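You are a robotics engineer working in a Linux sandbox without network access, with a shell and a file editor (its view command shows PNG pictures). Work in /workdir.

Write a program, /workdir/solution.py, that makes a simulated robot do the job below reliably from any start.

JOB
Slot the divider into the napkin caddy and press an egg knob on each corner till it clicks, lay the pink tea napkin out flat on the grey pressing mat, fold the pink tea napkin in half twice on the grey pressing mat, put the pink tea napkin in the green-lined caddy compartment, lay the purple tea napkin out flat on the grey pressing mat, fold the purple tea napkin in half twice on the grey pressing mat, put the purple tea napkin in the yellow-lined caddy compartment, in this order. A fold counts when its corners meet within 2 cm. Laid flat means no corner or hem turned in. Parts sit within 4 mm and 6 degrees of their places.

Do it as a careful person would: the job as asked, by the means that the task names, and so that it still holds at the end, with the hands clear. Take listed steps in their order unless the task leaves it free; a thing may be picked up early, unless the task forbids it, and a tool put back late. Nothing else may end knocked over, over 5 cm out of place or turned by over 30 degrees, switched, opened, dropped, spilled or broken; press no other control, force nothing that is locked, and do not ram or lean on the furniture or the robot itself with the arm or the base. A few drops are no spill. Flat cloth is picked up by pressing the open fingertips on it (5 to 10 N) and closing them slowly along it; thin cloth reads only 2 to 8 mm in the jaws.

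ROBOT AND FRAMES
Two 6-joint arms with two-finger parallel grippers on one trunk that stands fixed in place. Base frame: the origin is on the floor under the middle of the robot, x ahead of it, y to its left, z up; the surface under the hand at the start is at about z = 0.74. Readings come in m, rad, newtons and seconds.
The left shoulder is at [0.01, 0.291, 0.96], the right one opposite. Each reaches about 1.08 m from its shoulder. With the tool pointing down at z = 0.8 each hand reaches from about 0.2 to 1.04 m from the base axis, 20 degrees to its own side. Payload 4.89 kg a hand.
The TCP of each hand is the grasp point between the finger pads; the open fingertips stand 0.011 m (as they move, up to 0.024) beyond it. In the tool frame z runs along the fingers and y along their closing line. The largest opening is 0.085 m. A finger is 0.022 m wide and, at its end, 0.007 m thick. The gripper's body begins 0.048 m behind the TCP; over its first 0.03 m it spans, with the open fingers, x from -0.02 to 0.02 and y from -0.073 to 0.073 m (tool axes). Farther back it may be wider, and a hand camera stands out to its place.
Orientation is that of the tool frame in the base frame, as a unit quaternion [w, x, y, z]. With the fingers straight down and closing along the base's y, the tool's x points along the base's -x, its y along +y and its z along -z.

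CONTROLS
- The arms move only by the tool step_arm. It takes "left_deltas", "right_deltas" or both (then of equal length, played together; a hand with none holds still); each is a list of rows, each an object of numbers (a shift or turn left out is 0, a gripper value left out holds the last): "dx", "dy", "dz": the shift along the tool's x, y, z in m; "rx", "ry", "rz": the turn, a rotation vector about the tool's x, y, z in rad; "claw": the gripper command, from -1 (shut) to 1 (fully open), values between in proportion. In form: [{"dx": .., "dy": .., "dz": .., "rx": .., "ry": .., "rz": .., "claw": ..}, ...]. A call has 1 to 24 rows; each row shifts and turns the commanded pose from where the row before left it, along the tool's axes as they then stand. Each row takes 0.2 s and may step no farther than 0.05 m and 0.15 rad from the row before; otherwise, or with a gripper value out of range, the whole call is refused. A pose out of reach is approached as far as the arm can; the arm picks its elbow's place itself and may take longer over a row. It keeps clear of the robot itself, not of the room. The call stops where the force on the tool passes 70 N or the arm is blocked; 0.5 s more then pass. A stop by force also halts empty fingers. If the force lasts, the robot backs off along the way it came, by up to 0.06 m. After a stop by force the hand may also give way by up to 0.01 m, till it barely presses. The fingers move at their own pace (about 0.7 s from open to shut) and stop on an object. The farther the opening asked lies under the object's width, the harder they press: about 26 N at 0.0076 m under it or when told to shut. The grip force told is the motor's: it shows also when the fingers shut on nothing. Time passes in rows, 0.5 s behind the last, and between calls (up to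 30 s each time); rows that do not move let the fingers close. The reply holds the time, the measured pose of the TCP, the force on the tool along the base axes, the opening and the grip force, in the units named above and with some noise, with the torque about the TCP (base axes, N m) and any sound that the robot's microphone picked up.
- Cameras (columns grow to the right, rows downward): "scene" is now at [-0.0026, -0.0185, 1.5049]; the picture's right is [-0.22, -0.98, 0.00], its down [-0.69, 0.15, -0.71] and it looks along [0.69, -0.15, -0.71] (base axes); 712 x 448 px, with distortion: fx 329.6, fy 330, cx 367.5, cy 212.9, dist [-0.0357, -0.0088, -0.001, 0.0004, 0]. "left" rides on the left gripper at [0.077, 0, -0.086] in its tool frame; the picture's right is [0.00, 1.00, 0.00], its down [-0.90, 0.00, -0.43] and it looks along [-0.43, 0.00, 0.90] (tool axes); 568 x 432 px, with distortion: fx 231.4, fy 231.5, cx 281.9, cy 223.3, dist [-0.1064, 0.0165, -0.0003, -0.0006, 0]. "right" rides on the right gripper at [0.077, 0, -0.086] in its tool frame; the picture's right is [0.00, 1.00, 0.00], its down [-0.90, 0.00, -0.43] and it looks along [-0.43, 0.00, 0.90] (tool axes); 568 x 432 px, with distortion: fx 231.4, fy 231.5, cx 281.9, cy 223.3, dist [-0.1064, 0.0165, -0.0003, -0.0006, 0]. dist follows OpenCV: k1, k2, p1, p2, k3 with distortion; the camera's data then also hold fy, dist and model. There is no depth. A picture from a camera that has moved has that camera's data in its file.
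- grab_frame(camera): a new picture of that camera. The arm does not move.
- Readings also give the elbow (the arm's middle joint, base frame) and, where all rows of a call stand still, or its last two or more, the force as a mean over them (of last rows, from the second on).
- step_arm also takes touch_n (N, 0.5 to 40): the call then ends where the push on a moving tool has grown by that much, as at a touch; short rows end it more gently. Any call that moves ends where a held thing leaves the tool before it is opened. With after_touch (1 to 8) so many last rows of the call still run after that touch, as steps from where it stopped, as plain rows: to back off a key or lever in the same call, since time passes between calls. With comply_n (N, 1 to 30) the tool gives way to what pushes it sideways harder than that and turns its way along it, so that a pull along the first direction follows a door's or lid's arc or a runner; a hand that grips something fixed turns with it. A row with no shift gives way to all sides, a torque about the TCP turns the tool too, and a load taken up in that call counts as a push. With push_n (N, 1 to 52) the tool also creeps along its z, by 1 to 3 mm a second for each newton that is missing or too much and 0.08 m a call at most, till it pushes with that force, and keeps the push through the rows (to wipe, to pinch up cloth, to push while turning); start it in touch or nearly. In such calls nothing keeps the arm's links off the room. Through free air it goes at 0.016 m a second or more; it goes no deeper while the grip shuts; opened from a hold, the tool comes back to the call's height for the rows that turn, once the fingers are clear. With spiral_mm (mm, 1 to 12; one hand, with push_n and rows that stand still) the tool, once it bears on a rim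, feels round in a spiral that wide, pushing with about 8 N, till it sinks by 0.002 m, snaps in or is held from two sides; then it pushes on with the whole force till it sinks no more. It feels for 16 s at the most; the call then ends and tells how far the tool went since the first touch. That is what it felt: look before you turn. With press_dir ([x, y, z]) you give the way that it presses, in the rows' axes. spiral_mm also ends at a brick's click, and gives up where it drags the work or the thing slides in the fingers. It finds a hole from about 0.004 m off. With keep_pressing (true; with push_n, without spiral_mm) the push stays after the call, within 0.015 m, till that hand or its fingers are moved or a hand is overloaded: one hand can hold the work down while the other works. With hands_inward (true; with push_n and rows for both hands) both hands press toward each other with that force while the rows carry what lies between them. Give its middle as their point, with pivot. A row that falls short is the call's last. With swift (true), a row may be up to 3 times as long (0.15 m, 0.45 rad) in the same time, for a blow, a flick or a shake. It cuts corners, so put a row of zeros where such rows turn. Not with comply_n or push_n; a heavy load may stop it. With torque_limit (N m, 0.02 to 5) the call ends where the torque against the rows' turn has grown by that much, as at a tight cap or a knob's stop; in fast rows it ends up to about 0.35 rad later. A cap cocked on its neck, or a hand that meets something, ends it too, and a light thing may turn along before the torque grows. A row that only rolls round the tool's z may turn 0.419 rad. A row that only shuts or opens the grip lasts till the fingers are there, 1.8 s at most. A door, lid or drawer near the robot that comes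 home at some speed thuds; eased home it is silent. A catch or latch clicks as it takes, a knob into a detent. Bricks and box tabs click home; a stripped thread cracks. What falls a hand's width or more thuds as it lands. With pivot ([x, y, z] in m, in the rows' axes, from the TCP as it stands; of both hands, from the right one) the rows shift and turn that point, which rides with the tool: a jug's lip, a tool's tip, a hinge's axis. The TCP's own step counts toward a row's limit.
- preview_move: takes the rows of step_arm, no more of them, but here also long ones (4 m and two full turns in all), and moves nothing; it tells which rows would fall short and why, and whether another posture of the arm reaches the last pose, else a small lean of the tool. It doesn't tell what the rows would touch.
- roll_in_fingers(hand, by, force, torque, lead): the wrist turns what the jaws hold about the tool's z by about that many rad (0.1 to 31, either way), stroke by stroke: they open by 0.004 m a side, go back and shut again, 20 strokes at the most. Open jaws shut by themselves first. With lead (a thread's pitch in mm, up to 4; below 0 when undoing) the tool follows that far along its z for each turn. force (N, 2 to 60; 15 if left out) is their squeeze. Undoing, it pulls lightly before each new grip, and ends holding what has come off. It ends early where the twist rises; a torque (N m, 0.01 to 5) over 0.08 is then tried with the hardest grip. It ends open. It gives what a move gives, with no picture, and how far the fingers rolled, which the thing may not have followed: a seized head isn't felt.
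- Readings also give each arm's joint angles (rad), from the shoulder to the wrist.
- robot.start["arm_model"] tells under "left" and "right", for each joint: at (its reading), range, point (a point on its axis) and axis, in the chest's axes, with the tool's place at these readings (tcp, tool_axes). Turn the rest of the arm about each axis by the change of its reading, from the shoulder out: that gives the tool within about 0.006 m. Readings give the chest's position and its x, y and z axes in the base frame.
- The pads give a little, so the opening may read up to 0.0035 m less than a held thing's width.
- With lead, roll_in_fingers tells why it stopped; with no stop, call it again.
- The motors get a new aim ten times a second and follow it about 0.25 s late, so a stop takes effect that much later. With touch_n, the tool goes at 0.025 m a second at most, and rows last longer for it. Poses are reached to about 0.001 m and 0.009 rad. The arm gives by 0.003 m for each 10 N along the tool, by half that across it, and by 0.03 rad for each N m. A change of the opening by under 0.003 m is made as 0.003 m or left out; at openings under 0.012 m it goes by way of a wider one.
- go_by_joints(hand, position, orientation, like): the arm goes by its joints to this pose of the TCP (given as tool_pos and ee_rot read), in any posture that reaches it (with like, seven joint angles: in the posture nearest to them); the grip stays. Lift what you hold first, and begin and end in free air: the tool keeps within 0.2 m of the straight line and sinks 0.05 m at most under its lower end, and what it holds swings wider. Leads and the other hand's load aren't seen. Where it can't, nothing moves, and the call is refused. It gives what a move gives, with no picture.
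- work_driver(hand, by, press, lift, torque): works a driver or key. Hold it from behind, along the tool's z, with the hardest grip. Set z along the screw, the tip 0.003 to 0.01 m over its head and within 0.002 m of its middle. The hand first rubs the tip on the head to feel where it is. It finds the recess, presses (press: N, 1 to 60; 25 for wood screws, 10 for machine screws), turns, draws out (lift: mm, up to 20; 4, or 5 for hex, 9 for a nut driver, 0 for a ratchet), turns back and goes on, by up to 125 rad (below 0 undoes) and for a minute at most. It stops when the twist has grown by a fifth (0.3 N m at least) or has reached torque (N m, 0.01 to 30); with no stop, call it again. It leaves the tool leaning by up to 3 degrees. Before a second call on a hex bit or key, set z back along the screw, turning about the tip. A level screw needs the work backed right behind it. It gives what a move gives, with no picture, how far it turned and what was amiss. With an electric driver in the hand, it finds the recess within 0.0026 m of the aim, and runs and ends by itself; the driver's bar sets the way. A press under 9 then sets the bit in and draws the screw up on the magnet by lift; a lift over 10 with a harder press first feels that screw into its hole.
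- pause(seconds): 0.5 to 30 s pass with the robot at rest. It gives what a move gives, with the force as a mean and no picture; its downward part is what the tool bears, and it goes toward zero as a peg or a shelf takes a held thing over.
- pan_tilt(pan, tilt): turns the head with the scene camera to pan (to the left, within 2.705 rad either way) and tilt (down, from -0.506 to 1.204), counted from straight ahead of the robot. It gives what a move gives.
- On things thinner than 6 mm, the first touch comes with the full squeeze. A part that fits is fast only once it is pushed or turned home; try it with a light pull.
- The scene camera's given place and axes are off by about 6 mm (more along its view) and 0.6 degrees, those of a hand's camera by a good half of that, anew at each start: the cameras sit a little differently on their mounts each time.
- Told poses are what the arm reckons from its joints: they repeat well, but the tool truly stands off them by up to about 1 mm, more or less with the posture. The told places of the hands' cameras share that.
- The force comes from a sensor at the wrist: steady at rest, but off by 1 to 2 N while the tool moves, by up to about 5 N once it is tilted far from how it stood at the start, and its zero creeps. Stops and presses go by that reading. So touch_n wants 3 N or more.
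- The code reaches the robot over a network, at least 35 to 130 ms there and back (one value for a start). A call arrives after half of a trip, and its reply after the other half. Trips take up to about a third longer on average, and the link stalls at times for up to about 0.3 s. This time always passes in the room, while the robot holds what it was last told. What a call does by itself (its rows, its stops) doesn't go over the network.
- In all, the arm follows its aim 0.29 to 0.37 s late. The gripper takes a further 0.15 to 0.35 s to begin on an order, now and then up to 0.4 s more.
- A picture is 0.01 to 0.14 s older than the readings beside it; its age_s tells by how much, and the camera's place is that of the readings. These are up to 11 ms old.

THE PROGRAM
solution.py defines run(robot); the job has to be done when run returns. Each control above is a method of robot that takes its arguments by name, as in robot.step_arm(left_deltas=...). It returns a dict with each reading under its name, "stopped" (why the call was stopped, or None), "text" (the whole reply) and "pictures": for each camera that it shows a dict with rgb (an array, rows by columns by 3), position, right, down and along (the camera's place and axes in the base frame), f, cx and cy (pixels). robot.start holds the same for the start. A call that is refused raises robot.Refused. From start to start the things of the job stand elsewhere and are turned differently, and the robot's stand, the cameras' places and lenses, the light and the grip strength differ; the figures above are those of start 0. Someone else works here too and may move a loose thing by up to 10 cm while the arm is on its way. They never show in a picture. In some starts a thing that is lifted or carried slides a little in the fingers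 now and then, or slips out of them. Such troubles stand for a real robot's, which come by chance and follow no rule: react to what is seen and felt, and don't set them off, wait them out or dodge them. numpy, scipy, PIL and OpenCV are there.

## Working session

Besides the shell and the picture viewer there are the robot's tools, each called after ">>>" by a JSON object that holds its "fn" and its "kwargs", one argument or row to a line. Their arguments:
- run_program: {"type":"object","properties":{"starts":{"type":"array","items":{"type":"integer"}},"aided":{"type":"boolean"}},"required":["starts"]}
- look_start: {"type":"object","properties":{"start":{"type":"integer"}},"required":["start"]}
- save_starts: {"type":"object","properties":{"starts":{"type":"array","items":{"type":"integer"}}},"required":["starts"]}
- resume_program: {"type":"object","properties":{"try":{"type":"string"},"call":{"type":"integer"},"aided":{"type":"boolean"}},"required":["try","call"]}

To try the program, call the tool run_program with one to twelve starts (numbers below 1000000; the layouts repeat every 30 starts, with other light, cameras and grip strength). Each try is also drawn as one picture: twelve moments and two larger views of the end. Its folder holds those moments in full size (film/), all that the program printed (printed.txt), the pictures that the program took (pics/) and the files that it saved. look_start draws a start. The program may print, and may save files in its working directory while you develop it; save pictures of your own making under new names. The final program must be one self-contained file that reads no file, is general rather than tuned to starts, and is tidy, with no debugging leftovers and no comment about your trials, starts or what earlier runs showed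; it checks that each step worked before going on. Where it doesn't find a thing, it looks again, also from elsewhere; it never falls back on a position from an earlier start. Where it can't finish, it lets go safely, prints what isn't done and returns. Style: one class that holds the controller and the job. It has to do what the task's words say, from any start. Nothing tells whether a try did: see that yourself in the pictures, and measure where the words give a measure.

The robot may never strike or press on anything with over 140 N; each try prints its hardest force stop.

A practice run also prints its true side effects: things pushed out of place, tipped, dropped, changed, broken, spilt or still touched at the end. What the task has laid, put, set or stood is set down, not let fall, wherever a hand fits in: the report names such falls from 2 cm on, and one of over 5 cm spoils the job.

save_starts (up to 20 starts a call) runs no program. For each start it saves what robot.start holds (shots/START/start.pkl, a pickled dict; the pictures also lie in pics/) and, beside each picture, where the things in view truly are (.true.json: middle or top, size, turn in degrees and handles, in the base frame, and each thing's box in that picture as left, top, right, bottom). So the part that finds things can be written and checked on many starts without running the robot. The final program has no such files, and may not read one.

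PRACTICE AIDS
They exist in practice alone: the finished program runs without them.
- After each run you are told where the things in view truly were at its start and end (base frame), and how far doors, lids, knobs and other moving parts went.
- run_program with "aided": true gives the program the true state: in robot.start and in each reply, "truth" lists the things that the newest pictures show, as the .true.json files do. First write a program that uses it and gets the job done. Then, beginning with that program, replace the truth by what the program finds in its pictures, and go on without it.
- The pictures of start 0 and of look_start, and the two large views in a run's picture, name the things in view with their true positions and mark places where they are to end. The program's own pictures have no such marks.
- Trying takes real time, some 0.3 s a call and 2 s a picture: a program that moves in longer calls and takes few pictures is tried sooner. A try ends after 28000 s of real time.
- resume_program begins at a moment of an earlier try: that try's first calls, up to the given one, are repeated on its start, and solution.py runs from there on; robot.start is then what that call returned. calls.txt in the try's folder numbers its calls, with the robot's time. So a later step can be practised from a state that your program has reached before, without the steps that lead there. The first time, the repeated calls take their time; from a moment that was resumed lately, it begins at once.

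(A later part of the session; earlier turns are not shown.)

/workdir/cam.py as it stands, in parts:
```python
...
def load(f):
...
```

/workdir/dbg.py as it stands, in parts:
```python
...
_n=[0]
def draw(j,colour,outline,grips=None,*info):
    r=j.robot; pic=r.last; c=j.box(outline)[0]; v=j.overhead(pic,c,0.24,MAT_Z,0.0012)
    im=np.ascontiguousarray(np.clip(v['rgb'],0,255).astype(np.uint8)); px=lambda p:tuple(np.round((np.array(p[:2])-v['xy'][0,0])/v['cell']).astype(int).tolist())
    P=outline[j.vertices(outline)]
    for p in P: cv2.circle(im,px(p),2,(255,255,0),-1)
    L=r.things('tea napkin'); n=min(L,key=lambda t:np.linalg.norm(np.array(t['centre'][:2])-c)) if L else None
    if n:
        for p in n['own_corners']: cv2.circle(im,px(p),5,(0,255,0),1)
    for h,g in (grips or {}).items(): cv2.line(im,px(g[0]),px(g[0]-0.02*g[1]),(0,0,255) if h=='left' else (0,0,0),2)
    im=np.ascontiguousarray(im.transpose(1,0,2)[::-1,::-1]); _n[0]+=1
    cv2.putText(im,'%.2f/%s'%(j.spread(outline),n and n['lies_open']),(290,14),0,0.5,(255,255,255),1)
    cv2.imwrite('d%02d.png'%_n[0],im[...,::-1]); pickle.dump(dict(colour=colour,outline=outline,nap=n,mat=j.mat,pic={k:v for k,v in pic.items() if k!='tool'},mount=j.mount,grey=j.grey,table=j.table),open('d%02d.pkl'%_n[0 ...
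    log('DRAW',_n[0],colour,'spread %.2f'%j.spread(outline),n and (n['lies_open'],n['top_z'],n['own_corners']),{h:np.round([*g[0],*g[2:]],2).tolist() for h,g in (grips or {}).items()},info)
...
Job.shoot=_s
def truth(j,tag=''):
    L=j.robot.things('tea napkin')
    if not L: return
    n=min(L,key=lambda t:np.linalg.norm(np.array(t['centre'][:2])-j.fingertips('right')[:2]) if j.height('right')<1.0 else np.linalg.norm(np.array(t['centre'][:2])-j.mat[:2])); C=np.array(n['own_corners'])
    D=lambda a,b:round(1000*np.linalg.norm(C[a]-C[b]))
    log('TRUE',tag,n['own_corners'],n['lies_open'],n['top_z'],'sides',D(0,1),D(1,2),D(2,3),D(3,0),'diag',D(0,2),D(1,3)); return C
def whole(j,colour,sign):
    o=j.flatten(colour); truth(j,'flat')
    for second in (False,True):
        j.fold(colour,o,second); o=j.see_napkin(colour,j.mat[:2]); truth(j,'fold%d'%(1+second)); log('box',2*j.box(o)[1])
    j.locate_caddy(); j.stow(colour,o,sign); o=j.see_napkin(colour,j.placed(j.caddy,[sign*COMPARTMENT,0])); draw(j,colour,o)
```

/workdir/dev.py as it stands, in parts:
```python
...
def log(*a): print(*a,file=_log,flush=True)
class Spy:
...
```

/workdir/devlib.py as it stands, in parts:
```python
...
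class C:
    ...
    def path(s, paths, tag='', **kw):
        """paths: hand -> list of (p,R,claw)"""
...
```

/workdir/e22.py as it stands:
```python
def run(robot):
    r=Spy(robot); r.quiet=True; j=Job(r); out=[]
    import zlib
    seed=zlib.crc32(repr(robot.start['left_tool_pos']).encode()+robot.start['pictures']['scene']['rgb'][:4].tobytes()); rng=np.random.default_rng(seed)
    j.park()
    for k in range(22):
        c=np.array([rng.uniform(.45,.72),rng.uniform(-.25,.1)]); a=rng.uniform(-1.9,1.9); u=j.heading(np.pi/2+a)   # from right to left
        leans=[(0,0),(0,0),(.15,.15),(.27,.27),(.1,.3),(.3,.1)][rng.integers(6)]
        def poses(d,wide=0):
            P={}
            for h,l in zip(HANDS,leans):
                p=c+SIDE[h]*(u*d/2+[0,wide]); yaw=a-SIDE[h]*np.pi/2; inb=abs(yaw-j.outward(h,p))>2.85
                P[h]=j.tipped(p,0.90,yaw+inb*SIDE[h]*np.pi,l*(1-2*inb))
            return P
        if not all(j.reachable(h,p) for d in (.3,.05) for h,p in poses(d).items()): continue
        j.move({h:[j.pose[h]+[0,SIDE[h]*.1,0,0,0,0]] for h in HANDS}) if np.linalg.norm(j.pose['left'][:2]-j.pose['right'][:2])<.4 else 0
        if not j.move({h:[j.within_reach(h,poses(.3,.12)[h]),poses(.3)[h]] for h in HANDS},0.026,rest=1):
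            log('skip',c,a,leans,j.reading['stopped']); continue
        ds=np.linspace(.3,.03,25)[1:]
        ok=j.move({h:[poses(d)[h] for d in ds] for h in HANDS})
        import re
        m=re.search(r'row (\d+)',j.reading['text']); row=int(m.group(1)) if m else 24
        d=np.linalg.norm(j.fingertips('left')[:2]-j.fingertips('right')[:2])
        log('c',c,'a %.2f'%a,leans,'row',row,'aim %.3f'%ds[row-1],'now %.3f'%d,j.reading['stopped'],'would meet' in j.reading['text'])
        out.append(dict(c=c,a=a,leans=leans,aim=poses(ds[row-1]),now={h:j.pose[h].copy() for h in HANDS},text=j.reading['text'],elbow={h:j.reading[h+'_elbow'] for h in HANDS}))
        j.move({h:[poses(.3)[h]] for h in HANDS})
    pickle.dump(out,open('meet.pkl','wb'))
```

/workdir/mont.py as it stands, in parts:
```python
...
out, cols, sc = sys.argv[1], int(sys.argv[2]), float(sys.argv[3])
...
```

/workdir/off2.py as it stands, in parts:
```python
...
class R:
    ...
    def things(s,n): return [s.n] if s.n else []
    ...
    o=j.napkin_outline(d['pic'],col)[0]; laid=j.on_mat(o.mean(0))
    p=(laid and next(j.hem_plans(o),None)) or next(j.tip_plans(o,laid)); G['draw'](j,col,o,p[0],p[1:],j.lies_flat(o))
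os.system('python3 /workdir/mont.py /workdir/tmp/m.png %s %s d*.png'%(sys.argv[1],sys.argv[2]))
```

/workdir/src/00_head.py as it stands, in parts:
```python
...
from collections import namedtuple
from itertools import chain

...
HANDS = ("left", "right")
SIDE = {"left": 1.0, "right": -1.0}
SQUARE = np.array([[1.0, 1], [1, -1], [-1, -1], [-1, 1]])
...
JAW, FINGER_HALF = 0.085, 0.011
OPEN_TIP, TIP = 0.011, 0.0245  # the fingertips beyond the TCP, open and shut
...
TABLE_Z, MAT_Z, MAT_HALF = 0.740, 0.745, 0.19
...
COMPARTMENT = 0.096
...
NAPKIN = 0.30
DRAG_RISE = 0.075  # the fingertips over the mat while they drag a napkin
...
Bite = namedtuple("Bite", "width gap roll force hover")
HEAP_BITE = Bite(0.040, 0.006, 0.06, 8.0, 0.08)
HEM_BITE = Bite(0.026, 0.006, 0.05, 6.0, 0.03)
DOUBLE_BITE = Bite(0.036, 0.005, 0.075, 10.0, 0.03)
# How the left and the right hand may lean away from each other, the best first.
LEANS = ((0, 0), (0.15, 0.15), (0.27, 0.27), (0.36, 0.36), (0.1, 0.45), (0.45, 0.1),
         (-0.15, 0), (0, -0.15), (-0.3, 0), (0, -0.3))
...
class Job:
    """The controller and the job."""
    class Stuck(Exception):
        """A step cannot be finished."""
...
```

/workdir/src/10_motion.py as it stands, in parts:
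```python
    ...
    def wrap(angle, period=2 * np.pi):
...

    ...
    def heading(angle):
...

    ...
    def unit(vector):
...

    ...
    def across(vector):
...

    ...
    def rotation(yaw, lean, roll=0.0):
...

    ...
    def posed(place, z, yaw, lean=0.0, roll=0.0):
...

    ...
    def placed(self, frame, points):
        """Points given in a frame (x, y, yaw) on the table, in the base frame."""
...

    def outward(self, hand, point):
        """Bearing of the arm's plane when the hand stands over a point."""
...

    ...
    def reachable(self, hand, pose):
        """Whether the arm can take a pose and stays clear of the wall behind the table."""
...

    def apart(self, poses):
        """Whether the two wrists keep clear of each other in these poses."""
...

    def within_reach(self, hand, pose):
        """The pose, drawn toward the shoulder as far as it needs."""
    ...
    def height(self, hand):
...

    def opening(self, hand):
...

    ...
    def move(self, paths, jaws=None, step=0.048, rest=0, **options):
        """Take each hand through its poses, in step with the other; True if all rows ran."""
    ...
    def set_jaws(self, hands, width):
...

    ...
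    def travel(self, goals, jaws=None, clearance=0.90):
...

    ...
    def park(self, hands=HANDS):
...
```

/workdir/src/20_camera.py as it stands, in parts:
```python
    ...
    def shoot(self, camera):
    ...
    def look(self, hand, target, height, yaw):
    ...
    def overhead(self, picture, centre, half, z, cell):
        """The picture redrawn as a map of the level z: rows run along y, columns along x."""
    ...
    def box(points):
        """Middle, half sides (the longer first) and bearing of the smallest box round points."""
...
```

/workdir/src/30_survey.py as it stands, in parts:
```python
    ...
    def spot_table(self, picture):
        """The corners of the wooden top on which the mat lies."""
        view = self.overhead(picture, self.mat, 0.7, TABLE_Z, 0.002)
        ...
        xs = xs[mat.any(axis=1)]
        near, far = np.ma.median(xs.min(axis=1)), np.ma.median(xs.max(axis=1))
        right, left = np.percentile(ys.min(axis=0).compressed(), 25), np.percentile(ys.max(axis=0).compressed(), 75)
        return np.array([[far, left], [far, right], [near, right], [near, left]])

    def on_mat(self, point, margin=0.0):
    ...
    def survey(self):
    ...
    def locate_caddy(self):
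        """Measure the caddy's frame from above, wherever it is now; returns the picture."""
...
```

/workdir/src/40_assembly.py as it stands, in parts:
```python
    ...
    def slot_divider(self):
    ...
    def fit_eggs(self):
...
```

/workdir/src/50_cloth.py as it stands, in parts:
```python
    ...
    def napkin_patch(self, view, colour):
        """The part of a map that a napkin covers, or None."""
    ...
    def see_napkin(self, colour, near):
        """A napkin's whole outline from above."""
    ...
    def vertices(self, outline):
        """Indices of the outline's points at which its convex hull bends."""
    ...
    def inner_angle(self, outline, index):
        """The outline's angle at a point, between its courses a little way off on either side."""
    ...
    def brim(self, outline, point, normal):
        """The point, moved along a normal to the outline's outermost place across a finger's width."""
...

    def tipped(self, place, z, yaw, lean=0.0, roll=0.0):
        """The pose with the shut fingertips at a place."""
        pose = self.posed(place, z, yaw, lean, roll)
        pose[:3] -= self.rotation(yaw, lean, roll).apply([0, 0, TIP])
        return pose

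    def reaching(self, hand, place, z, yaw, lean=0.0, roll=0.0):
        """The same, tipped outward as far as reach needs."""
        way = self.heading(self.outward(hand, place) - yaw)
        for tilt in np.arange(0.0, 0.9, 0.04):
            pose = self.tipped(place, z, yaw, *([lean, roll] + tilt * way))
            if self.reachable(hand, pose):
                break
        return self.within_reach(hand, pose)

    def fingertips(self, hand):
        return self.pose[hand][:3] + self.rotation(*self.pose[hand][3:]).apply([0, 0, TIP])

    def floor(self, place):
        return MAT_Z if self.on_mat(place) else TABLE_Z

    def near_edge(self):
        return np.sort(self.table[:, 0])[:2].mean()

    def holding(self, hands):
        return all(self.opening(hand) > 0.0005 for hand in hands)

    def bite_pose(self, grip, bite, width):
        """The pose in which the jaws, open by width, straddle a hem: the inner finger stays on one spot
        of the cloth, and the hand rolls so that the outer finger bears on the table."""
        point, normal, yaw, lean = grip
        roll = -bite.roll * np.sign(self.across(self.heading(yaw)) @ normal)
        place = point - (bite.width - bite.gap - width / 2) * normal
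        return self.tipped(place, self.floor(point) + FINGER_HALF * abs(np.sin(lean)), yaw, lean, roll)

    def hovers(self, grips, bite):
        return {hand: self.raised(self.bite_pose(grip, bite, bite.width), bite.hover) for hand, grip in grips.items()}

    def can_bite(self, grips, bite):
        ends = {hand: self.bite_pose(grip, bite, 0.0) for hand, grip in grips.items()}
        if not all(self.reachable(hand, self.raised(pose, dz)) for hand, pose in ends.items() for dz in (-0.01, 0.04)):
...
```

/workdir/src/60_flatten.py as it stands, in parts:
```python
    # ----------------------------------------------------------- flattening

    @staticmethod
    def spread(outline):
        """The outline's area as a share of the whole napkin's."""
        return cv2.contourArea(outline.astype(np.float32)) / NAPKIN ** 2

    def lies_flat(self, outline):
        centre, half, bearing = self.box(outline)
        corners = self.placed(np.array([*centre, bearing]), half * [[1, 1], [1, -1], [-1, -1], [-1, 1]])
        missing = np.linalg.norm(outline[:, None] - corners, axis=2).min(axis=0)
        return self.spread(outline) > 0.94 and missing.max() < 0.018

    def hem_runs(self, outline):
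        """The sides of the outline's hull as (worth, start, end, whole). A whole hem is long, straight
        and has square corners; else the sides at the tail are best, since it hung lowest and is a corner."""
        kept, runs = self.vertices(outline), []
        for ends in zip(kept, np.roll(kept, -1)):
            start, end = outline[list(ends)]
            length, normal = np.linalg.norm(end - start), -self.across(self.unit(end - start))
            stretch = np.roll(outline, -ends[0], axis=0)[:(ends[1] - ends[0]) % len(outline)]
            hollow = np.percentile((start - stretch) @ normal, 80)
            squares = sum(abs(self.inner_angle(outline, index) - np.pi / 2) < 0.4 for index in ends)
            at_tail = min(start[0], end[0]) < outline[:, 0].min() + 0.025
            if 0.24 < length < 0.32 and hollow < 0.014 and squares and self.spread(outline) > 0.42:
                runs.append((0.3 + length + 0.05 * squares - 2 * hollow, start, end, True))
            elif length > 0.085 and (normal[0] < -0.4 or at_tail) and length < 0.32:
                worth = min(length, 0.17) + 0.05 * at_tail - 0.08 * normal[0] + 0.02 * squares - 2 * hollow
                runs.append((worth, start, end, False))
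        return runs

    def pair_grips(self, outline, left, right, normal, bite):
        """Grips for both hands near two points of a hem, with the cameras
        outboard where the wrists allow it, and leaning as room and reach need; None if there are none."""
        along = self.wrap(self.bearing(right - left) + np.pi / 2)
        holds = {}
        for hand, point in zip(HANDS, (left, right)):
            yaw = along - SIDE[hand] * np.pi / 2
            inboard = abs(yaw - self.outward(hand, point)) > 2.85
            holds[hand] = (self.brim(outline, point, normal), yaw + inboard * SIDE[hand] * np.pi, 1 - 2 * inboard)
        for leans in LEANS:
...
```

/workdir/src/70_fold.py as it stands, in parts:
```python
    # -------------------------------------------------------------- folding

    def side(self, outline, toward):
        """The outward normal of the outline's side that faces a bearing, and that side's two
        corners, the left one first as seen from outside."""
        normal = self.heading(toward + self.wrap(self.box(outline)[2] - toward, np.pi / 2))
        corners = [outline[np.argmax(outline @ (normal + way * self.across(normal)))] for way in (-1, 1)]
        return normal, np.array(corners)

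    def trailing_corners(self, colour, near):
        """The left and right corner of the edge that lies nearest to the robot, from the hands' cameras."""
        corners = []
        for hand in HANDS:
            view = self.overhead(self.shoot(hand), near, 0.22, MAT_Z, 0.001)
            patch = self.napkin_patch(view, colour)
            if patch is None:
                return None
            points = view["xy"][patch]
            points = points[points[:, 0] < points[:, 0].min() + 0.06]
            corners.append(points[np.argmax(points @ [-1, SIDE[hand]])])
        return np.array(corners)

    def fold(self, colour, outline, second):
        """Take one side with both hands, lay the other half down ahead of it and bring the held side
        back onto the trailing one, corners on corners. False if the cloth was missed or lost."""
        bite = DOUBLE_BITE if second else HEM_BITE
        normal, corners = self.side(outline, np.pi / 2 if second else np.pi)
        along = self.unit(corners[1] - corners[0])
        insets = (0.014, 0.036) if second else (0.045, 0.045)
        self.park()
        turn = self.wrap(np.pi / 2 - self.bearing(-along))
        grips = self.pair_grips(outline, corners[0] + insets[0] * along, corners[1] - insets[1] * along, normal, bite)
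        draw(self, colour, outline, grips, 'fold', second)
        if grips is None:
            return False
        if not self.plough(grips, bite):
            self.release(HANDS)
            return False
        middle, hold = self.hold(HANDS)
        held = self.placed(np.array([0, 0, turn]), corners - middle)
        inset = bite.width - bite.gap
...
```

View /workdir/tmp/m.png

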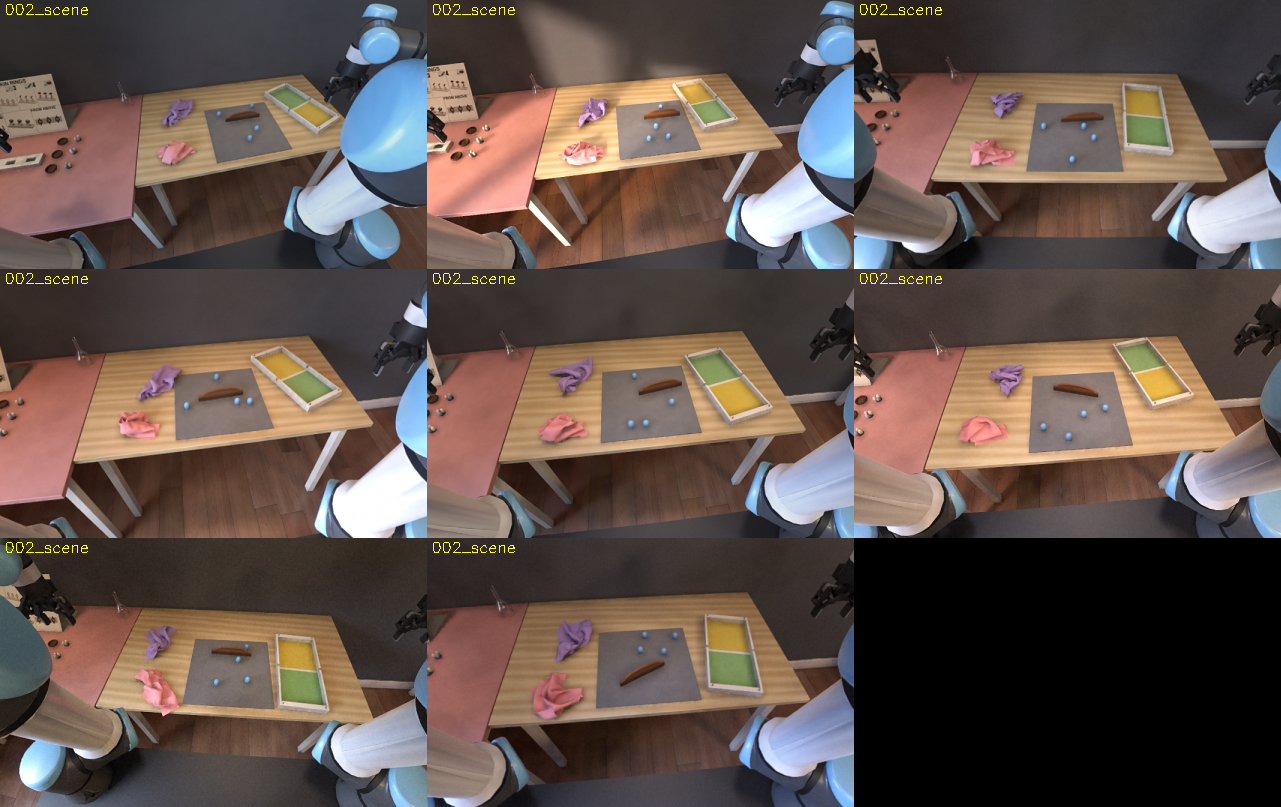

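```bash
cd /workdir && python3 - <<'E'
p='src/30_survey.py'; s=open(p).read()
s=s.replace('''        near, far = np.ma.median(xs.min(axis=1)), np.ma.median(xs.max(axis=1))
        right, left = np.percentile(ys.min(axis=0).compressed(), 25), np.percentile(ys.max(axis=0).compressed(), 75)
''','''        near, far, right, left = (np.percentile(ends.compressed(), share) for ends, share in (
            (xs.min(axis=1), 40), (xs.max(axis=1), 30), (ys.min(axis=0), 20), (ys.max(axis=0), 80)))
''')
open(p,'w').write(s)

p='src/50_cloth.py'; s=open(p).read()
a=s.index('    def tipped(self')
s=s[:a]+'''    def tipped(self, place, z, yaw, lean=0.0, roll=0.0):
        """The pose with the shut fingertips at a place."""
        pose = self.posed(place, z, yaw, lean, roll)
        pose[:3] -= self.rotation(yaw, lean, roll).apply([0, 0, TIP])
        return pose

    def reaching(self, hand, place, z, yaw, lean=0.0, roll=0.0):
        """The same, tipped outward as far as reach needs."""
        way = self.heading(self.outward(hand, place) - yaw)
        for tilt in np.arange(0.0, 0.9, 0.04):
            pose = self.tipped(place, z, yaw, *([lean, roll] + tilt * way))
            if self.reachable(hand, pose):
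                return pose
        return self.within_reach(hand, self.tipped(place, z, yaw, lean, roll))

    def fingertips(self, pose):
        return pose[:3] + self.rotation(*pose[3:]).apply([0, 0, TIP])

    def floor(self, place):
        return MAT_Z if self.on_mat(place) else TABLE_Z

    def near_edge(self):
        return self.table[:, 0].min()

    def holding(self, hands):
        return all(self.opening(hand) > 0.0005 for hand in hands)

    def bite_poses(self, grips, bite, width, rise=0.0):
        """The poses in which the jaws, open by width, straddle a hem: the inner finger stays on one spot
        of the cloth, and the hand rolls so that the outer finger bears on the table."""
        poses = {}
        for hand, (point, normal, yaw, lean) in grips.items():
            roll = -bite.roll * np.sign(self.across(self.heading(yaw)) @ normal)
            place = point - (bite.width - bite.gap - width / 2) * normal
            z = self.floor(point) + FINGER_HALF * abs(np.sin(lean)) + rise
            poses[hand] = self.tipped(place, z, yaw, lean, roll)
        return poses

    def can_bite(self, grips, bite):
        stages = [self.bite_poses(grips, bite, width, rise) for width, rise in ((bite.width, 0.04), (0.0, -0.01))]
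        return all(self.apart(poses) and all(map(self.reachable, poses, poses.values())) for poses in stages)

    def reach_poses(self, poses, jaws=None, **options):
        return self.move({hand: [pose] for hand, pose in poses.items()}, jaws, **options)

    def plough(self, grips, bite):
        """Press the open fingertips down across a hem and shut them along it; True if every hand got cloth."""
        if not self.travel(self.bite_poses(grips, bite, bite.width, bite.hover), bite.width, 0.84):
            return False
        self.reach_poses(self.bite_poses(grips, bite, bite.width, 0.001), step=0.015)
        for width, rest in ((bite.width, 2), (0.55 * bite.width, 1), (0.0, 3), (0.0, 2)):
            poses = self.bite_poses(grips, bite, width)
            for hand in grips:
                poses[hand][2] = self.pose[hand][2]
            self.reach_poses(poses, width, rest=rest, push_n=bite.force)
            if not width and all(self.reading[hand + "_gripper_force"] > 15 for hand in grips):
                break
        self.reach_poses(self.bite_poses(grips, bite, 0.0, 0.012), step=0.01)
        log('BITE', tuple(bite), {hand: (self.opening(hand), self.reading[hand + "_gripper_force"]) for hand in grips})
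        return self.holding(grips)

    def hold(self, grips, bite):
        """The middle between the shut fingertips, and each hand's offset from it and attitude."""
        poses = self.bite_poses(grips, bite, 0.0)
        middle = np.mean([self.fingertips(pose)[:2] for pose in poses.values()], axis=0)
        return middle, {hand: (self.fingertips(pose)[:2] - middle, pose[3:]) for hand, pose in poses.items()}

    def held_poses(self, hold, x, y, rise, turn, *tilt):
        """The hands' poses with the hold's middle at a place over the mat, turned, and tipped toward x and y."""
        poses = {}
        for hand, (offset, (yaw, *slant)) in hold.items():
            slant = slant + self.placed(np.array([0, 0, -yaw - turn]), tilt or (0.0, 0.0))
            poses[hand] = self.reaching(hand, self.placed(np.array([x, y, turn]), offset), MAT_Z + rise, yaw + turn, *slant)
        return poses

    def can_carry(self, hold, track):
        stages = np.array([[poses[hand] for hand in hold] for poses in (self.held_poses(hold, *point) for point in track)])
        stages = np.concatenate(np.linspace(stages[:-1], stages[1:], 4))
        return all(self.apart(dict(zip(hold, poses))) for poses in stages)

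    def carry(self, hold, track, step=0.045, rest=0):
        """Take a hold through waypoints; True if every hand still has cloth."""
        stages = [self.held_poses(hold, *point) for point in track]
        for _ in range(2):
            if self.move({hand: [poses[hand] for poses in stages] for hand in hold}, step=step, rest=rest):
                break
            gaps = [sum(np.linalg.norm(poses[hand][:3] - self.pose[hand][:3]) for hand in hold) for poses in stages]
            stages = stages[int(np.argmin(gaps)):] if self.holding(hold) else stages[:0]
            if not stages:
                break
        return self.holding(hold)

    def hang_track(self, middle, length, y, turn):
        """Waypoints that lift the cloth till it hangs free and let it down in front of the table."""
        front = self.near_edge() - (0.05 if length < NAPKIN else 0.07)
        halfway = 0.6 * middle + 0.4 * np.array([front, y])
        return [(*middle, 0.04, 0.0), (*halfway, length + 0.03, turn / 2), (front, y, length + 0.02, turn),
                (front, y, DRAG_RISE, turn)]

    def release(self, hands, width=0.015):
        """Open a little and draw the fingers off the cloth along their length."""
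        self.set_jaws(hands, width)
        back = {hand: self.pose[hand] - np.append(self.aim[hand][1].apply([0, 0, 0.04]), [0, 0, 0]) for hand in hands}
        self.reach_poses({hand: self.within_reach(hand, pose) for hand, pose in back.items()}, step=0.02)

'''
open(p,'w').write(s)

open('src/60_flatten.py','w').write('''    # ----------------------------------------------------------- flattening

    @staticmethod
    def spread(outline):
        """The outline's area as a share of the whole napkin's."""
        return cv2.contourArea(outline.astype(np.float32)) / NAPKIN ** 2

    def quadrangle(self, outline):
        """The four points, anticlockwise, at which the outline's sides would meet."""
        centre, half, bearing = self.box(outline)
        boxed = self.placed(np.array([*centre, bearing]), half * SQUARE[::-1])
        corners = []
        for index, corner in enumerate(boxed):
            lines = []
            for neighbour, other in (boxed[[index - 1, index - 3]], boxed[[index - 3, index - 1]]):
                along, inward = ((outline - corner) @ self.unit(point - corner) for point in (neighbour, other))
                side = outline[(along > 0.035) & (along < 0.11) & (inward < 0.05)]
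                if len(side) < 20:
                    return boxed
                line = cv2.fitLine(side.astype(np.float32), cv2.DIST_L1, 0, 1e-4, 1e-3)[:, 0]
                lines.append(np.append(self.across(line[:2]), self.across(line[:2]) @ line[2:]))
            corners.append(np.linalg.lstsq(np.array(lines)[:, :2], np.array(lines)[:, 2], rcond=None)[0])
        return np.array(corners)

    def lies_flat(self, outline):
        """Whether the napkin lies on the mat at its full size, with all four corners out."""
        corners = self.quadrangle(outline)
        missing = np.linalg.norm(outline[:, None] - corners, axis=2).min(axis=0)
        sides = np.linalg.norm(corners - np.roll(corners, 1, axis=0), axis=1)
        log('FLAT', round(self.spread(outline), 3), 'missing', missing, 'sides', sides)
        return (self.spread(outline) > 0.94 and missing.max() < 0.009 and sides.min() > NAPKIN - 0.022
                and all(map(self.on_mat, corners)))

    def hem_runs(self, outline):
        """Fairly straight stretches of the outline as (worth, start, end, whole). A whole hem is long and has
        square corners; else those at a square corner or at the tail, which hung lowest, are the best."""
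        kept, runs = self.vertices(outline), []
        for skip in (1, 2, 3):
            for ends in zip(kept, np.roll(kept, -skip)):
                start, end = outline[list(ends)]
                length, normal = np.linalg.norm(end - start), -self.across(self.unit(end - start))
                if not 0.085 < length < 0.32:
                    continue
                offsets = (np.roll(outline, -ends[0], axis=0)[:(ends[1] - ends[0]) % len(outline)] - start) @ normal
                hollow, bulge = -np.percentile(offsets, 20), offsets.max()
                squares = sum(abs(self.inner_angle(outline, index) - np.pi / 2) < 0.4 for index in ends)
                at_tail = min(start[0], end[0]) < outline[:, 0].min() + 0.025
                crooked = 2 * max(hollow, 0) + bulge
                if length > 0.24 and hollow < 0.014 and bulge < 0.022 and squares and self.spread(outline) > 0.4:
                    runs.append((0.3 + length + 0.05 * squares - crooked, start, end, True))
                elif bulge < 0.012 and (normal[0] < -0.4 or at_tail):
                    worth = min(length, 0.17) + 0.05 * at_tail - 0.08 * normal[0] + 0.03 * squares - crooked
                    runs.append((worth, start, end, False))
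        return runs

    def pair_grips(self, outline, left, right, normal, bite, track):
        """Grips for both hands near two points of a hem, with the cameras outboard where the wrists allow it,
        and leaning as room and reach need, there and on the track from their middle; None if there are none."""
        along = self.wrap(self.bearing(right - left) + np.pi / 2)
        holds = {}
        for hand, point in zip(HANDS, (left, right)):
            yaw = along - SIDE[hand] * np.pi / 2
            inboard = abs(yaw - self.outward(hand, point)) > 2.85
            holds[hand] = (self.brim(outline, point, normal), yaw + inboard * SIDE[hand] * np.pi, 1 - 2 * inboard)
        for leans in LEANS:
            grips = {hand: (point, normal, yaw, sign * lean)
                     for (hand, (point, yaw, sign)), lean in zip(holds.items(), leans)}
            middle, hold = self.hold(grips, bite)
            if self.can_bite(grips, bite) and self.can_carry(hold, track(middle)):
                return grips
        return None

    def lay_track(self, middle, turn, whole, hands=HANDS):
        """Waypoints that draw the hanging cloth over the table's edge, which irons out what trails, onto the mat."""
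        length, y = (NAPKIN - 0.02 if whole else 0.39), self.mat[1]
        if len(hands) == 1:
            y += np.clip(SIDE[hands[0]] * 0.1 - y, -0.06, 0.06)
        x = self.mat[0] + (0.115 if whole else 0.14 if len(hands) > 1 else 0.19)
        return self.hang_track(middle, length, y, turn) + [
            (x - 0.12, y, DRAG_RISE, turn), (x - 0.02, y, 0.03, turn), (x, y, 0.01, turn)]

    def hem_plans(self, outline, bite):
        """Two-handed grips on the outline, the most promising first, as (grips, bite, turn, whole)."""
        plans = []
        for worth, start, end, whole in self.hem_runs(outline):
            along = self.unit(end - start)
            normal, inset = -self.across(along), np.clip((np.linalg.norm(end - start) - 0.09) / 3, 0.013, 0.04)
            first, second = start + inset * along, end - inset * along
            for left, right, facing, cost in ((second, first, 0.0, 0.0), (first, second, np.pi, 0.04 * whole)):
                turn = self.wrap(facing - self.bearing(normal))
                if abs(turn) < 1.85:
                    plans.append((worth - cost - 0.005 * abs(turn), left, right, normal, turn, whole))
        for _, left, right, normal, turn, whole in sorted(plans, key=lambda plan: -plan[0]):
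            grips = self.pair_grips(outline, left, right, normal, bite, partial(self.lay_track, turn=turn, whole=whole))
            if grips and all(self.on_table(grip[0]) for grip in grips.values()):
                yield grips, bite, turn, whole

    def on_table(self, point):
        return point[0] > self.near_edge() + 0.02

    def tip_plans(self, outline, laid):
        """One-handed grips beside the outline's tips: the tail first if it was laid, else the farthest out."""
        def worth(index):
            stands_out = np.linalg.norm(outline[index] - outline.mean(axis=0))
            return -outline[index, 0] if laid else stands_out - 0.03 * self.inner_angle(outline, index)

        for index in sorted(self.vertices(outline), key=worth, reverse=True):
            for way in (1, -1):
                behind, point, ahead = np.take(outline, index + 35 * way + np.array([-15, 0, 15]), axis=0, mode="wrap")
                normal = -self.across(self.unit(ahead - behind))
                hand = "left" if point[1] > -0.05 else "right"
                plane = self.outward(hand, point)
                yaw = plane + self.wrap(self.bearing(normal) + np.pi / 2 - plane, np.pi)
                for lean in (0.0, 0.15, 0.3) if self.on_table(point) else ():
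                    grips = {hand: (self.brim(outline, point, normal), normal, yaw, lean)}
                    if self.can_bite(grips, HEAP_BITE):
                        yield grips, HEAP_BITE, 0.0, False
                        break

    def lay(self, grips, bite, turn, whole):
        """Take the napkin and lay it on the mat afresh; False if the cloth was missed."""
        caught = self.plough(grips, bite)
        if caught:
            middle, hold = self.hold(grips, bite)
            track = self.lay_track(middle, turn, whole, list(grips))
            self.carry(hold, track[:4], rest=1)
            self.carry(hold, track[4:], 0.04, 1)
        self.release(list(grips))
        return caught

    def flatten(self, colour):
        """Lay the napkin out again and again, each time by the best hem that shows; returns its flat outline."""
        near, laid, missed, spreads = None, False, [], []
        for _ in range(MOST_LAYS):
            outline = self.see_napkin(colour, near)
            near = outline.mean(axis=0)
            if self.lies_flat(outline):
                return outline
            self.park()
            stalled = len(spreads) > 2 and max(*spreads[-2:], self.spread(outline)) < min(spreads[-3] + 0.05, 0.8)
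            by_hems = self.hem_plans(outline, pick_bite(self, outline, missed)) if laid and not stalled else ()
            for plan in chain(by_hems, self.tip_plans(outline, laid)):
                place = np.mean([grip[0] for grip in plan[0].values()], axis=0)
                if sum(np.linalg.norm(place - other) < 0.025 for other in missed) < 2:
                    break
            else:
                break
            draw(self, colour, outline, plan[0], *plan[2:])
            if self.lay(*plan):
                near, laid, missed = self.mat[:2], True, []
                spreads = [] if stalled else spreads + [self.spread(outline)]
            else:
                missed.append(place)
        raise self.Stuck(f"the {colour} napkin does not lie flat")

''')

open('src/70_fold.py','w').write('''    # -------------------------------------------------------------- folding

    def side(self, outline, toward):
        """The outward normal of the outline's side that faces a bearing, and that side's two
        corners, the left one first as seen from outside."""
        corners = self.quadrangle(outline)
        sides = np.stack([corners, np.roll(corners, -1, axis=0)], axis=1)
        normals = [-self.across(self.unit(end - start)) for start, end in sides]
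        index = int(np.argmax(normals @ self.heading(toward)))
        return normals[index], sides[index]

    def trailing_corners(self, colour, near):
        """The left and right corner of the edge that lies nearest to the robot, from the hands' cameras."""
        corners = []
        for hand in HANDS:
            view = self.overhead(self.shoot(hand), near, 0.22, MAT_Z, 0.001)
            patch = self.napkin_patch(view, colour)
            if patch is None:
                return None
            points = view["xy"][patch]
            points = points[points[:, 0] < points[:, 0].min() + 0.06]
            corners.append(points[np.argmax(points @ [-1, SIDE[hand]])])
        return np.array(corners)

    def fold(self, colour, outline, second):
        """Take one side with both hands, lay the other half down ahead of it and bring the held side
        back onto the trailing one, corners on corners. False if the cloth was missed or lost."""
        bite = DOUBLE_BITE if second else FOLD_BITE
        normal, corners = self.side(outline, np.pi / 2 if second else np.pi)
        along = self.unit(corners[1] - corners[0])
        insets = FOLD_INSETS[second]
        turn = self.wrap(np.pi / 2 - self.bearing(-along))
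        inset = bite.width - bite.gap
        length = NAPKIN - inset
        radius = NAPKIN / 2 - inset - 0.003
        x, y = self.mat[:2] + ([-0.12, 0] if second else [-0.16, 0])

        def track(middle):
            return self.hang_track(middle, length, y, turn) + [
                (x + length - 0.035, y, DRAG_RISE, turn), (x + NAPKIN / 2 + 0.005, y, radius, turn)]

        self.park()
        grips = self.pair_grips(outline, corners[0] + insets[0] * along, corners[1] - insets[1] * along, normal, bite, track)
        draw(self, colour, outline, grips, 'fold', second)
        if grips is None:
            return False
        middle, hold = self.hold(grips, bite)
        held = self.placed(np.array([0, 0, turn]), corners - middle)
        lower = None
        if self.plough(grips, bite) and self.carry(hold, track(middle)[:4], rest=1) and self.carry(hold, track(middle)[4:], 0.03, 2):
            lower = self.trailing_corners(colour, (x, y))
            log('lower', lower.tolist(), 'expected', x, y, 'held', held.tolist()); truth(self, 'mid')
        if lower is not None:
            swing = self.wrap(self.bearing(lower[0] - lower[1]) - np.pi / 2)
            weights = np.array([0.0, 1.0] if second else [0.5, 0.5])
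            goal = weights @ (lower - self.placed(np.array([0, 0, swing]), held))
            back = self.heading(swing)
            arc = [(*(goal + radius * (1 - np.sin(angle)) * back), max(radius * np.cos(angle), 0.012), turn + swing,
                    *(FOLD_TILT[second] * angle / (np.pi / 2) * back)) for angle in np.linspace(0, np.pi / 2, 5)]
            self.carry(hold, arc, 0.025, 2)
            self.shoot('right'); truth(self, 'down')
        self.release(HANDS)
        return lower is not None

    # -------------------------------------------------------------- stowing

    def stow(self, colour, outline, sign):
        """Take the folded napkin by its spine and draw it over the caddy's wall into a compartment."""
        bite = STOW_BITE
        normal, corners = self.side(outline, 0.0)
        centre = self.placed(self.caddy, [sign * COMPARTMENT, 0.0])
        inward = self.wrap(self.caddy[2], np.pi) - np.pi / 2
        turn = self.wrap(inward - self.bearing(normal))
        grips = {"right": (self.brim(outline, corners.mean(axis=0), normal), normal, self.bearing(normal) + np.pi / 2, 0.0)}
        draw(self, colour, outline, grips, 'stow')
        self.park(["left"])
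        if not self.plough(grips, bite):
            self.release(["right"])
            return False
        middle, hold = self.hold(grips, bite)
        way = self.heading(inward)
        end = 0.082 - (bite.width - bite.gap)
        track = [(*middle, 0.05, 0.0), (*(middle - 0.03 * normal), 0.17, 0.0), (*(centre - 0.135 * way), 0.17, turn),
                 (*(centre - 0.125 * way), 0.13, turn), (*(centre - 0.06 * way), 0.085, turn), (*(centre + 0.03 * way), 0.05, turn),
                 (*(centre + (end + 0.008) * way), 0.03, turn), (*(centre + end * way), 0.018, turn, *(-STOW_TILT * way))]
        self.carry(hold, track[:3], 0.03, 1); self.shoot('scene'); truth(self, 'hang')
        self.carry(hold, track[3:], 0.025, 1)
        self.release(["right"])
        return True
''')
p='src/00_head.py'; s=open(p).read()
s=s.replace('from itertools import chain','from functools import partial\nfrom itertools import chain')
s=s.replace('''DOUBLE_BITE = Bite(0.036, 0.005, 0.075, 10.0, 0.03)
''','''FOLD_BITE = Bite(0.026, 0.006, 0.04, 8.0, 0.03)
DOUBLE_BITE = Bite(0.036, 0.005, 0.075, 10.0, 0.03)
STOW_BITE = Bite(0.036, 0.005, 0.09, 10.0, 0.03)
FOLD_INSETS = ((0.02, 0.02), (0.014, 0.025))
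FOLD_TILT = (0.75, 0.75)
STOW_TILT = 0.0
MOST_LAYS = 12
''')
open(p,'w').write(s)

s=open('dbg.py').read()
s=s.replace("j.fingertips('right')[:2]","j.fingertips(j.pose['right'])[:2]")
a=s.index('def whole(')
s=s[:a]+'''import zlib
RNG=[None]
def seed(robot): RNG[0]=np.random.default_rng(zlib.crc32(repr(robot.start['left_tool_pos']).encode()+repr(robot.start['right_tool_pos']).encode())+SALT)
SALT=0
def choose(*a): return a[RNG[0].integers(len(a))]
def pick_bite(j,outline,missed):
    if j.spread(outline)>0.8 and not missed: return choose(Bite(.026,.006,.03,10.,.03),Bite(.026,.006,.05,6.,.03))
    return choose(Bite(.026,.006,.03,10.,.04),Bite(.036,.006,.03,10.,.04),Bite(.036,.006,.05,10.,.04))
def close(j,place,tag):
    h='left' if place[1]>j.mat[1]+.05 else 'right'; j.park([o for o in HANDS if o!=h])
    p=j.look(h,place,0.19,j.outward(h,place)); _n[0]+=1
    L=j.robot.things('tea napkin'); n=min(L,key=lambda t:np.linalg.norm(np.array(t['centre'][:2])-place[:2])) if L else None
    pickle.dump(dict(tag=tag,place=place,nap=n,mat=j.mat,pic={k:v for k,v in p.items() if k!='tool'},mount=j.mount,grey=j.grey,table=j.table),open('c%02d.pkl'%_n[0],'wb'))
def folds(j,colour,o,sign):
    for second in (False,True):
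        if not j.fold(colour,o,second):
            o=j.see_napkin(colour,j.mat[:2]); log('FOLDMISS',second)
            if not j.fold(colour,o,second): log('FOLDMISS',second)
        o=j.see_napkin(colour,j.mat[:2]); truth(j,'fold%d'%(1+second)); log('box',2*j.box(o)[1])
        for c in j.side(o,np.pi)[1][second:]: close(j,c,'fold%d'%(1+second))
    j.locate_caddy(); j.stow(colour,o,sign); o=j.see_napkin(colour,j.placed(j.caddy,[sign*COMPARTMENT,0])); draw(j,colour,o); truth(j,'final')
def whole(j,colour,sign):
    o=j.flatten(colour); truth(j,'flat'); folds(j,colour,o,sign)
'''
s=s.replace("def truth(j,tag=''):\n    L=j.robot.things('tea napkin')\n    if not L: return\n    n=min(L,key=lambda t:np.linalg.norm(np.array(t['centre'][:2])-j.fingertips(j.pose['right'])[:2]) if j.height('right')<1.0 else np.linalg.norm(np.array(t['centre'][:2])-j.mat[:2]));","def truth(j,tag=''):\n    L=j.robot.things('tea napkin')\n    if not L: return\n    ref=j.fingertips(j.pose['right'])[:2] if tag=='hang' else j.last_c if tag=='final' else j.mat[:2]\n    n=min(L,key=lambda t:np.linalg.norm(np.array(t['centre'][:2])-ref));")
s=s.replace("r=j.robot; pic=r.last; c=j.box(outline)[0];","r=j.robot; pic=r.last; c=j.last_c=j.box(outline)[0];")
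s=s.replace("    j.locate_caddy(); j.stow(","    keep=j.robot.last_o; j.locate_caddy(); j.robot.last=keep; j.stow(")
s=s.replace("truth(j,'fold%d'%(1+second)); log('box',2*j.box(o)[1])\n","truth(j,'fold%d'%(1+second)); log('box',2*j.box(o)[1]); j.robot.last_o=j.robot.last; tr=j.robot.truth\n")
s=s.replace("close(j,c,'fold%d'%(1+second))\n","close(j,c,'fold%d'%(1+second))\n        j.robot.last=j.robot.last_o; j.robot.truth=tr\n")
s=s.replace("j.robot.last=keep; j.stow(","j.robot.last=keep; j.robot.truth=tr; j.stow(")
open('dbg.py','w').write(s)
E
grep -n "def truth" -A6 dbg.py | cut -c1-220
cat > e23.py <<'E'
def run(robot):
    global FOLD_INSETS,FOLD_TILT,STOW_BITE,STOW_TILT,FOLD_BITE
    r=Spy(robot); j=Job(r); seed(robot)
    try:
        j.survey(); j.slot_divider(); j.fit_eggs(); log('ASSEMBLED',j.reading['clock'],time.time()-r.t0)
        log('CAL',repr(dict(mat=j.mat.tolist(),table=j.table.tolist(),caddy=j.caddy.tolist(),mount={k:v.tolist() for k,v in j.mount.items()},grey={k:v.tolist() for k,v in j.grey.items()})))
        k=choose(0,1); m=choose(0,1)
        for colour,sign in (('pink',1),('purple',-1)):
            k=1-k; m=1-m
            FOLD_INSETS=(((.018,.018),(.04,.04))[k],(.016,.025))
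            STOW_BITE=(Bite(.036,.005,.09,10.,.03),Bite(.026,.005,.11,10.,.03))[m]
            log('VARIANT',colour,FOLD_INSETS,tuple(STOW_BITE))
            whole(j,colour,sign)
    except j.Stuck as e: log('STUCK',e)
    j.park(); log('END',j.reading['clock'],time.time()-r.t0)
E
cat e21.py; cat off2.py >/dev/null; sed -i 's/next(j.hem_plans(o),None)/next(j.hem_plans(o,G["HEM_BITE"]),None)/; s/p\[0\],p\[1:\]/p[0],p[2:]/' off2.py; ./build.sh e23.py && time python3 off2.py 7 0.66 runs/043_start{0,2,5,13}/d0[1-7].pkl && grep FLAT /tmp/o/log.txt | tail -3
```

```text
20:def truth(j,tag=''):
21-    L=j.robot.things('tea napkin')
22-    if not L: return
23-    ref=j.fingertips(j.pose['right'])[:2] if tag=='hang' else j.last_c if tag=='final' else j.mat[:2]
24-    n=min(L,key=lambda t:np.linalg.norm(np.array(t['centre'][:2])-ref)); C=np.array(n['own_corners'])
25-    D=lambda a,b:round(1000*np.linalg.norm(C[a]-C[b]))
26-    log('TRUE',tag,n['own_corners'],n['lies_open'],n['top_z'],'sides',D(0,1),D(1,2),D(2,3),D(3,0),'diag',D(0,2),D(1,3)); return C
def run(robot):
    r=Spy(robot); j=calibrated(Job(r),7); j.shoot('scene')
    sq=np.vstack([np.linspace(a,b,300) for a,b in zip([[.5,-.2],[.8,-.2],[.8,.1],[.5,.1]],[[.8,-.2],[.8,.1],[.5,.1],[.5,-.2]])])
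    print(j.lies_flat(sq), next(j.hem_plans(sq)))
    j.trailing_corners=lambda c,n: np.array([[.5,.1],[.5,-.2]])
    j.fold('pink',sq,False); j.fold('pink',sq*[.5,1]+[.25,0],True); j.stow('pink',sq*.5+[.3,0],1)
FLAT 0.676 missing [0.0087 0.0099 0.0062 0.0048] sides [0.291  0.232  0.2989 0.206 ]
FLAT 0.959 missing [0.0033 0.0034 0.0058 0.0054] sides [0.2981 0.2974 0.3007 0.2846]
FLAT 0.969 missing [0.0049 0.0043 0.0032 0.0033] sides [0.3019 0.2925 0.291  0.2981]
real	0m7.317s
user	0m6.464s
sys	0m1.241s
```

View /workdir/tmp/m.png

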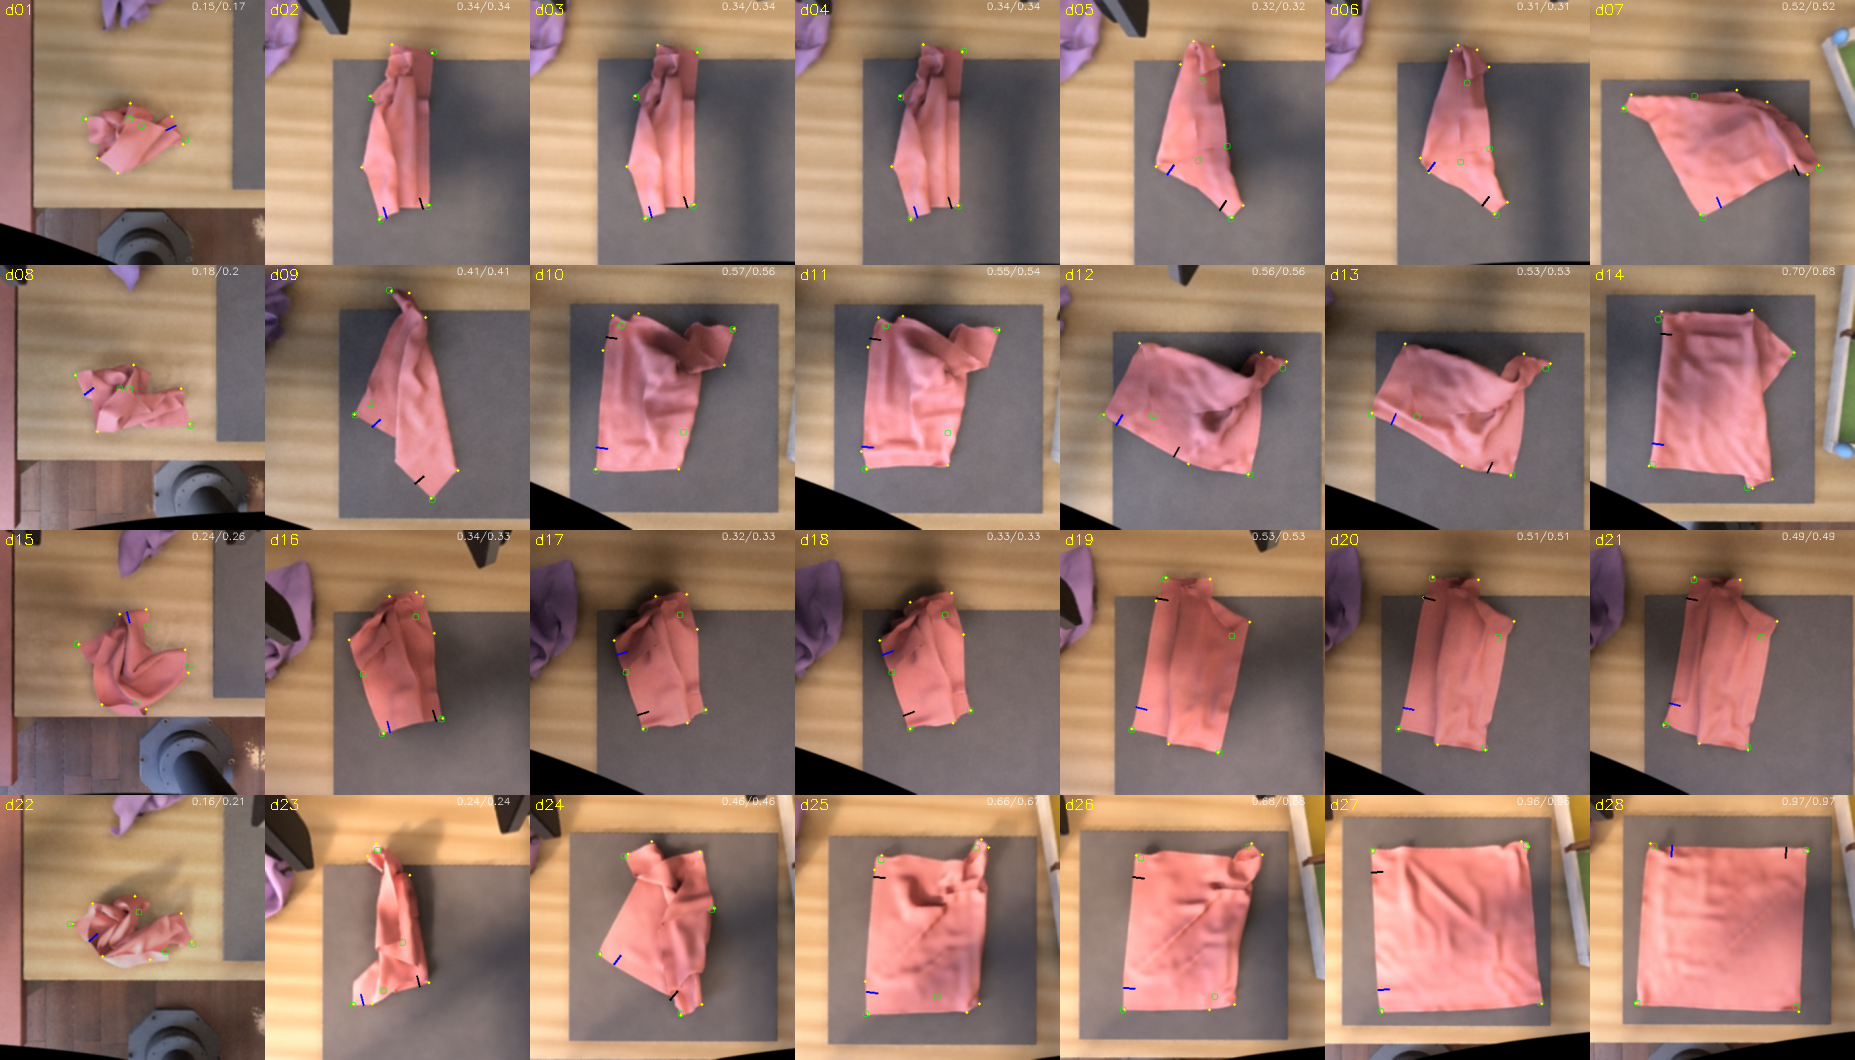

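```bash
cd /workdir && cat > t10.py <<'E'
import sys,pickle,runpy,os,numpy as np
f=os.path.abspath(sys.argv[1]); os.chdir('/tmp/o')
G=runpy.run_path('/workdir/solution.py'); Job=G['Job']
class R: start=pickle.load(open('/workdir/shots/0/start.pkl','rb'))
d=pickle.load(open(f,'rb')); j=Job(R()); j.mat,j.mount,j.grey,j.table=d['mat'],d['mount'],d['grey'],d['table']; o=d['outline']
print([(o[i].round(3).tolist(),round(np.degrees(j.inner_angle(o,i)))) for i in j.vertices(o)])
for w in sorted(j.hem_runs(o),key=lambda r:-r[0])[:5]: print(round(w[0],3),w[1],w[2],round(np.linalg.norm(w[1]-w[2]),3),w[3])
for p in list(j.hem_plans(o,G['HEM_BITE']))[:4]: print({h:np.round([*g[0],*g[2:]],2).tolist() for h,g in p[0].items()},p[2:])
E
python3 t10.py runs/043_start2/d05.pkl; python3 t10.py runs/043_start0/d02.pkl
```

```text
[([0.74, -0.136], 61), ([0.757, -0.09], 82), ([0.774, 0.131], 109), ([0.644, 0.196], 98), ([0.554, 0.043], 169), ([0.535, -0.067], 96)]
0.314 [0.6439 0.1965] [0.5539 0.0435] 0.178 False
0.265 [0.5539 0.0435] [ 0.5349 -0.0665] 0.112 False
0.237 [ 0.5349 -0.0665] [ 0.7399 -0.1355] 0.216 False
{'left': [0.63, 0.17, -2.1, 0.0], 'right': [0.57, 0.07, 1.04, 0.0]} (0.5317240672588053, False)
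{'left': [0.55, 0.03, -1.74, 0.15], 'right': [0.54, -0.05, 1.4, 0.15]} (0.1710396254689237, False)
{'left': [0.57, -0.08, -0.32, 0.15], 'right': [0.71, -0.11, 2.82, 0.15]} (-1.2461218041230069, False)
[([0.906, -0.299], 98), ([0.921, -0.226], 96), ([0.827, -0.186], 158), ([0.698, -0.17], 151), ([0.603, -0.203], 76), ([0.63, -0.293], 93)]
0.268 [ 0.6034 -0.2033] [ 0.6304 -0.2933] 0.094 False
0.2 [ 0.6984 -0.1703] [ 0.6034 -0.2033] 0.101 False
{'left': [0.61, -0.22, -1.28, 0.15], 'right': [0.62, -0.28, 1.86, 0.15]} (-0.29145679447786677, False)
{'left': [0.69, -0.18, -2.81, 0.15], 'right': [0.62, -0.2, 0.33, 0.15]} (1.2364678193859717, False)
```

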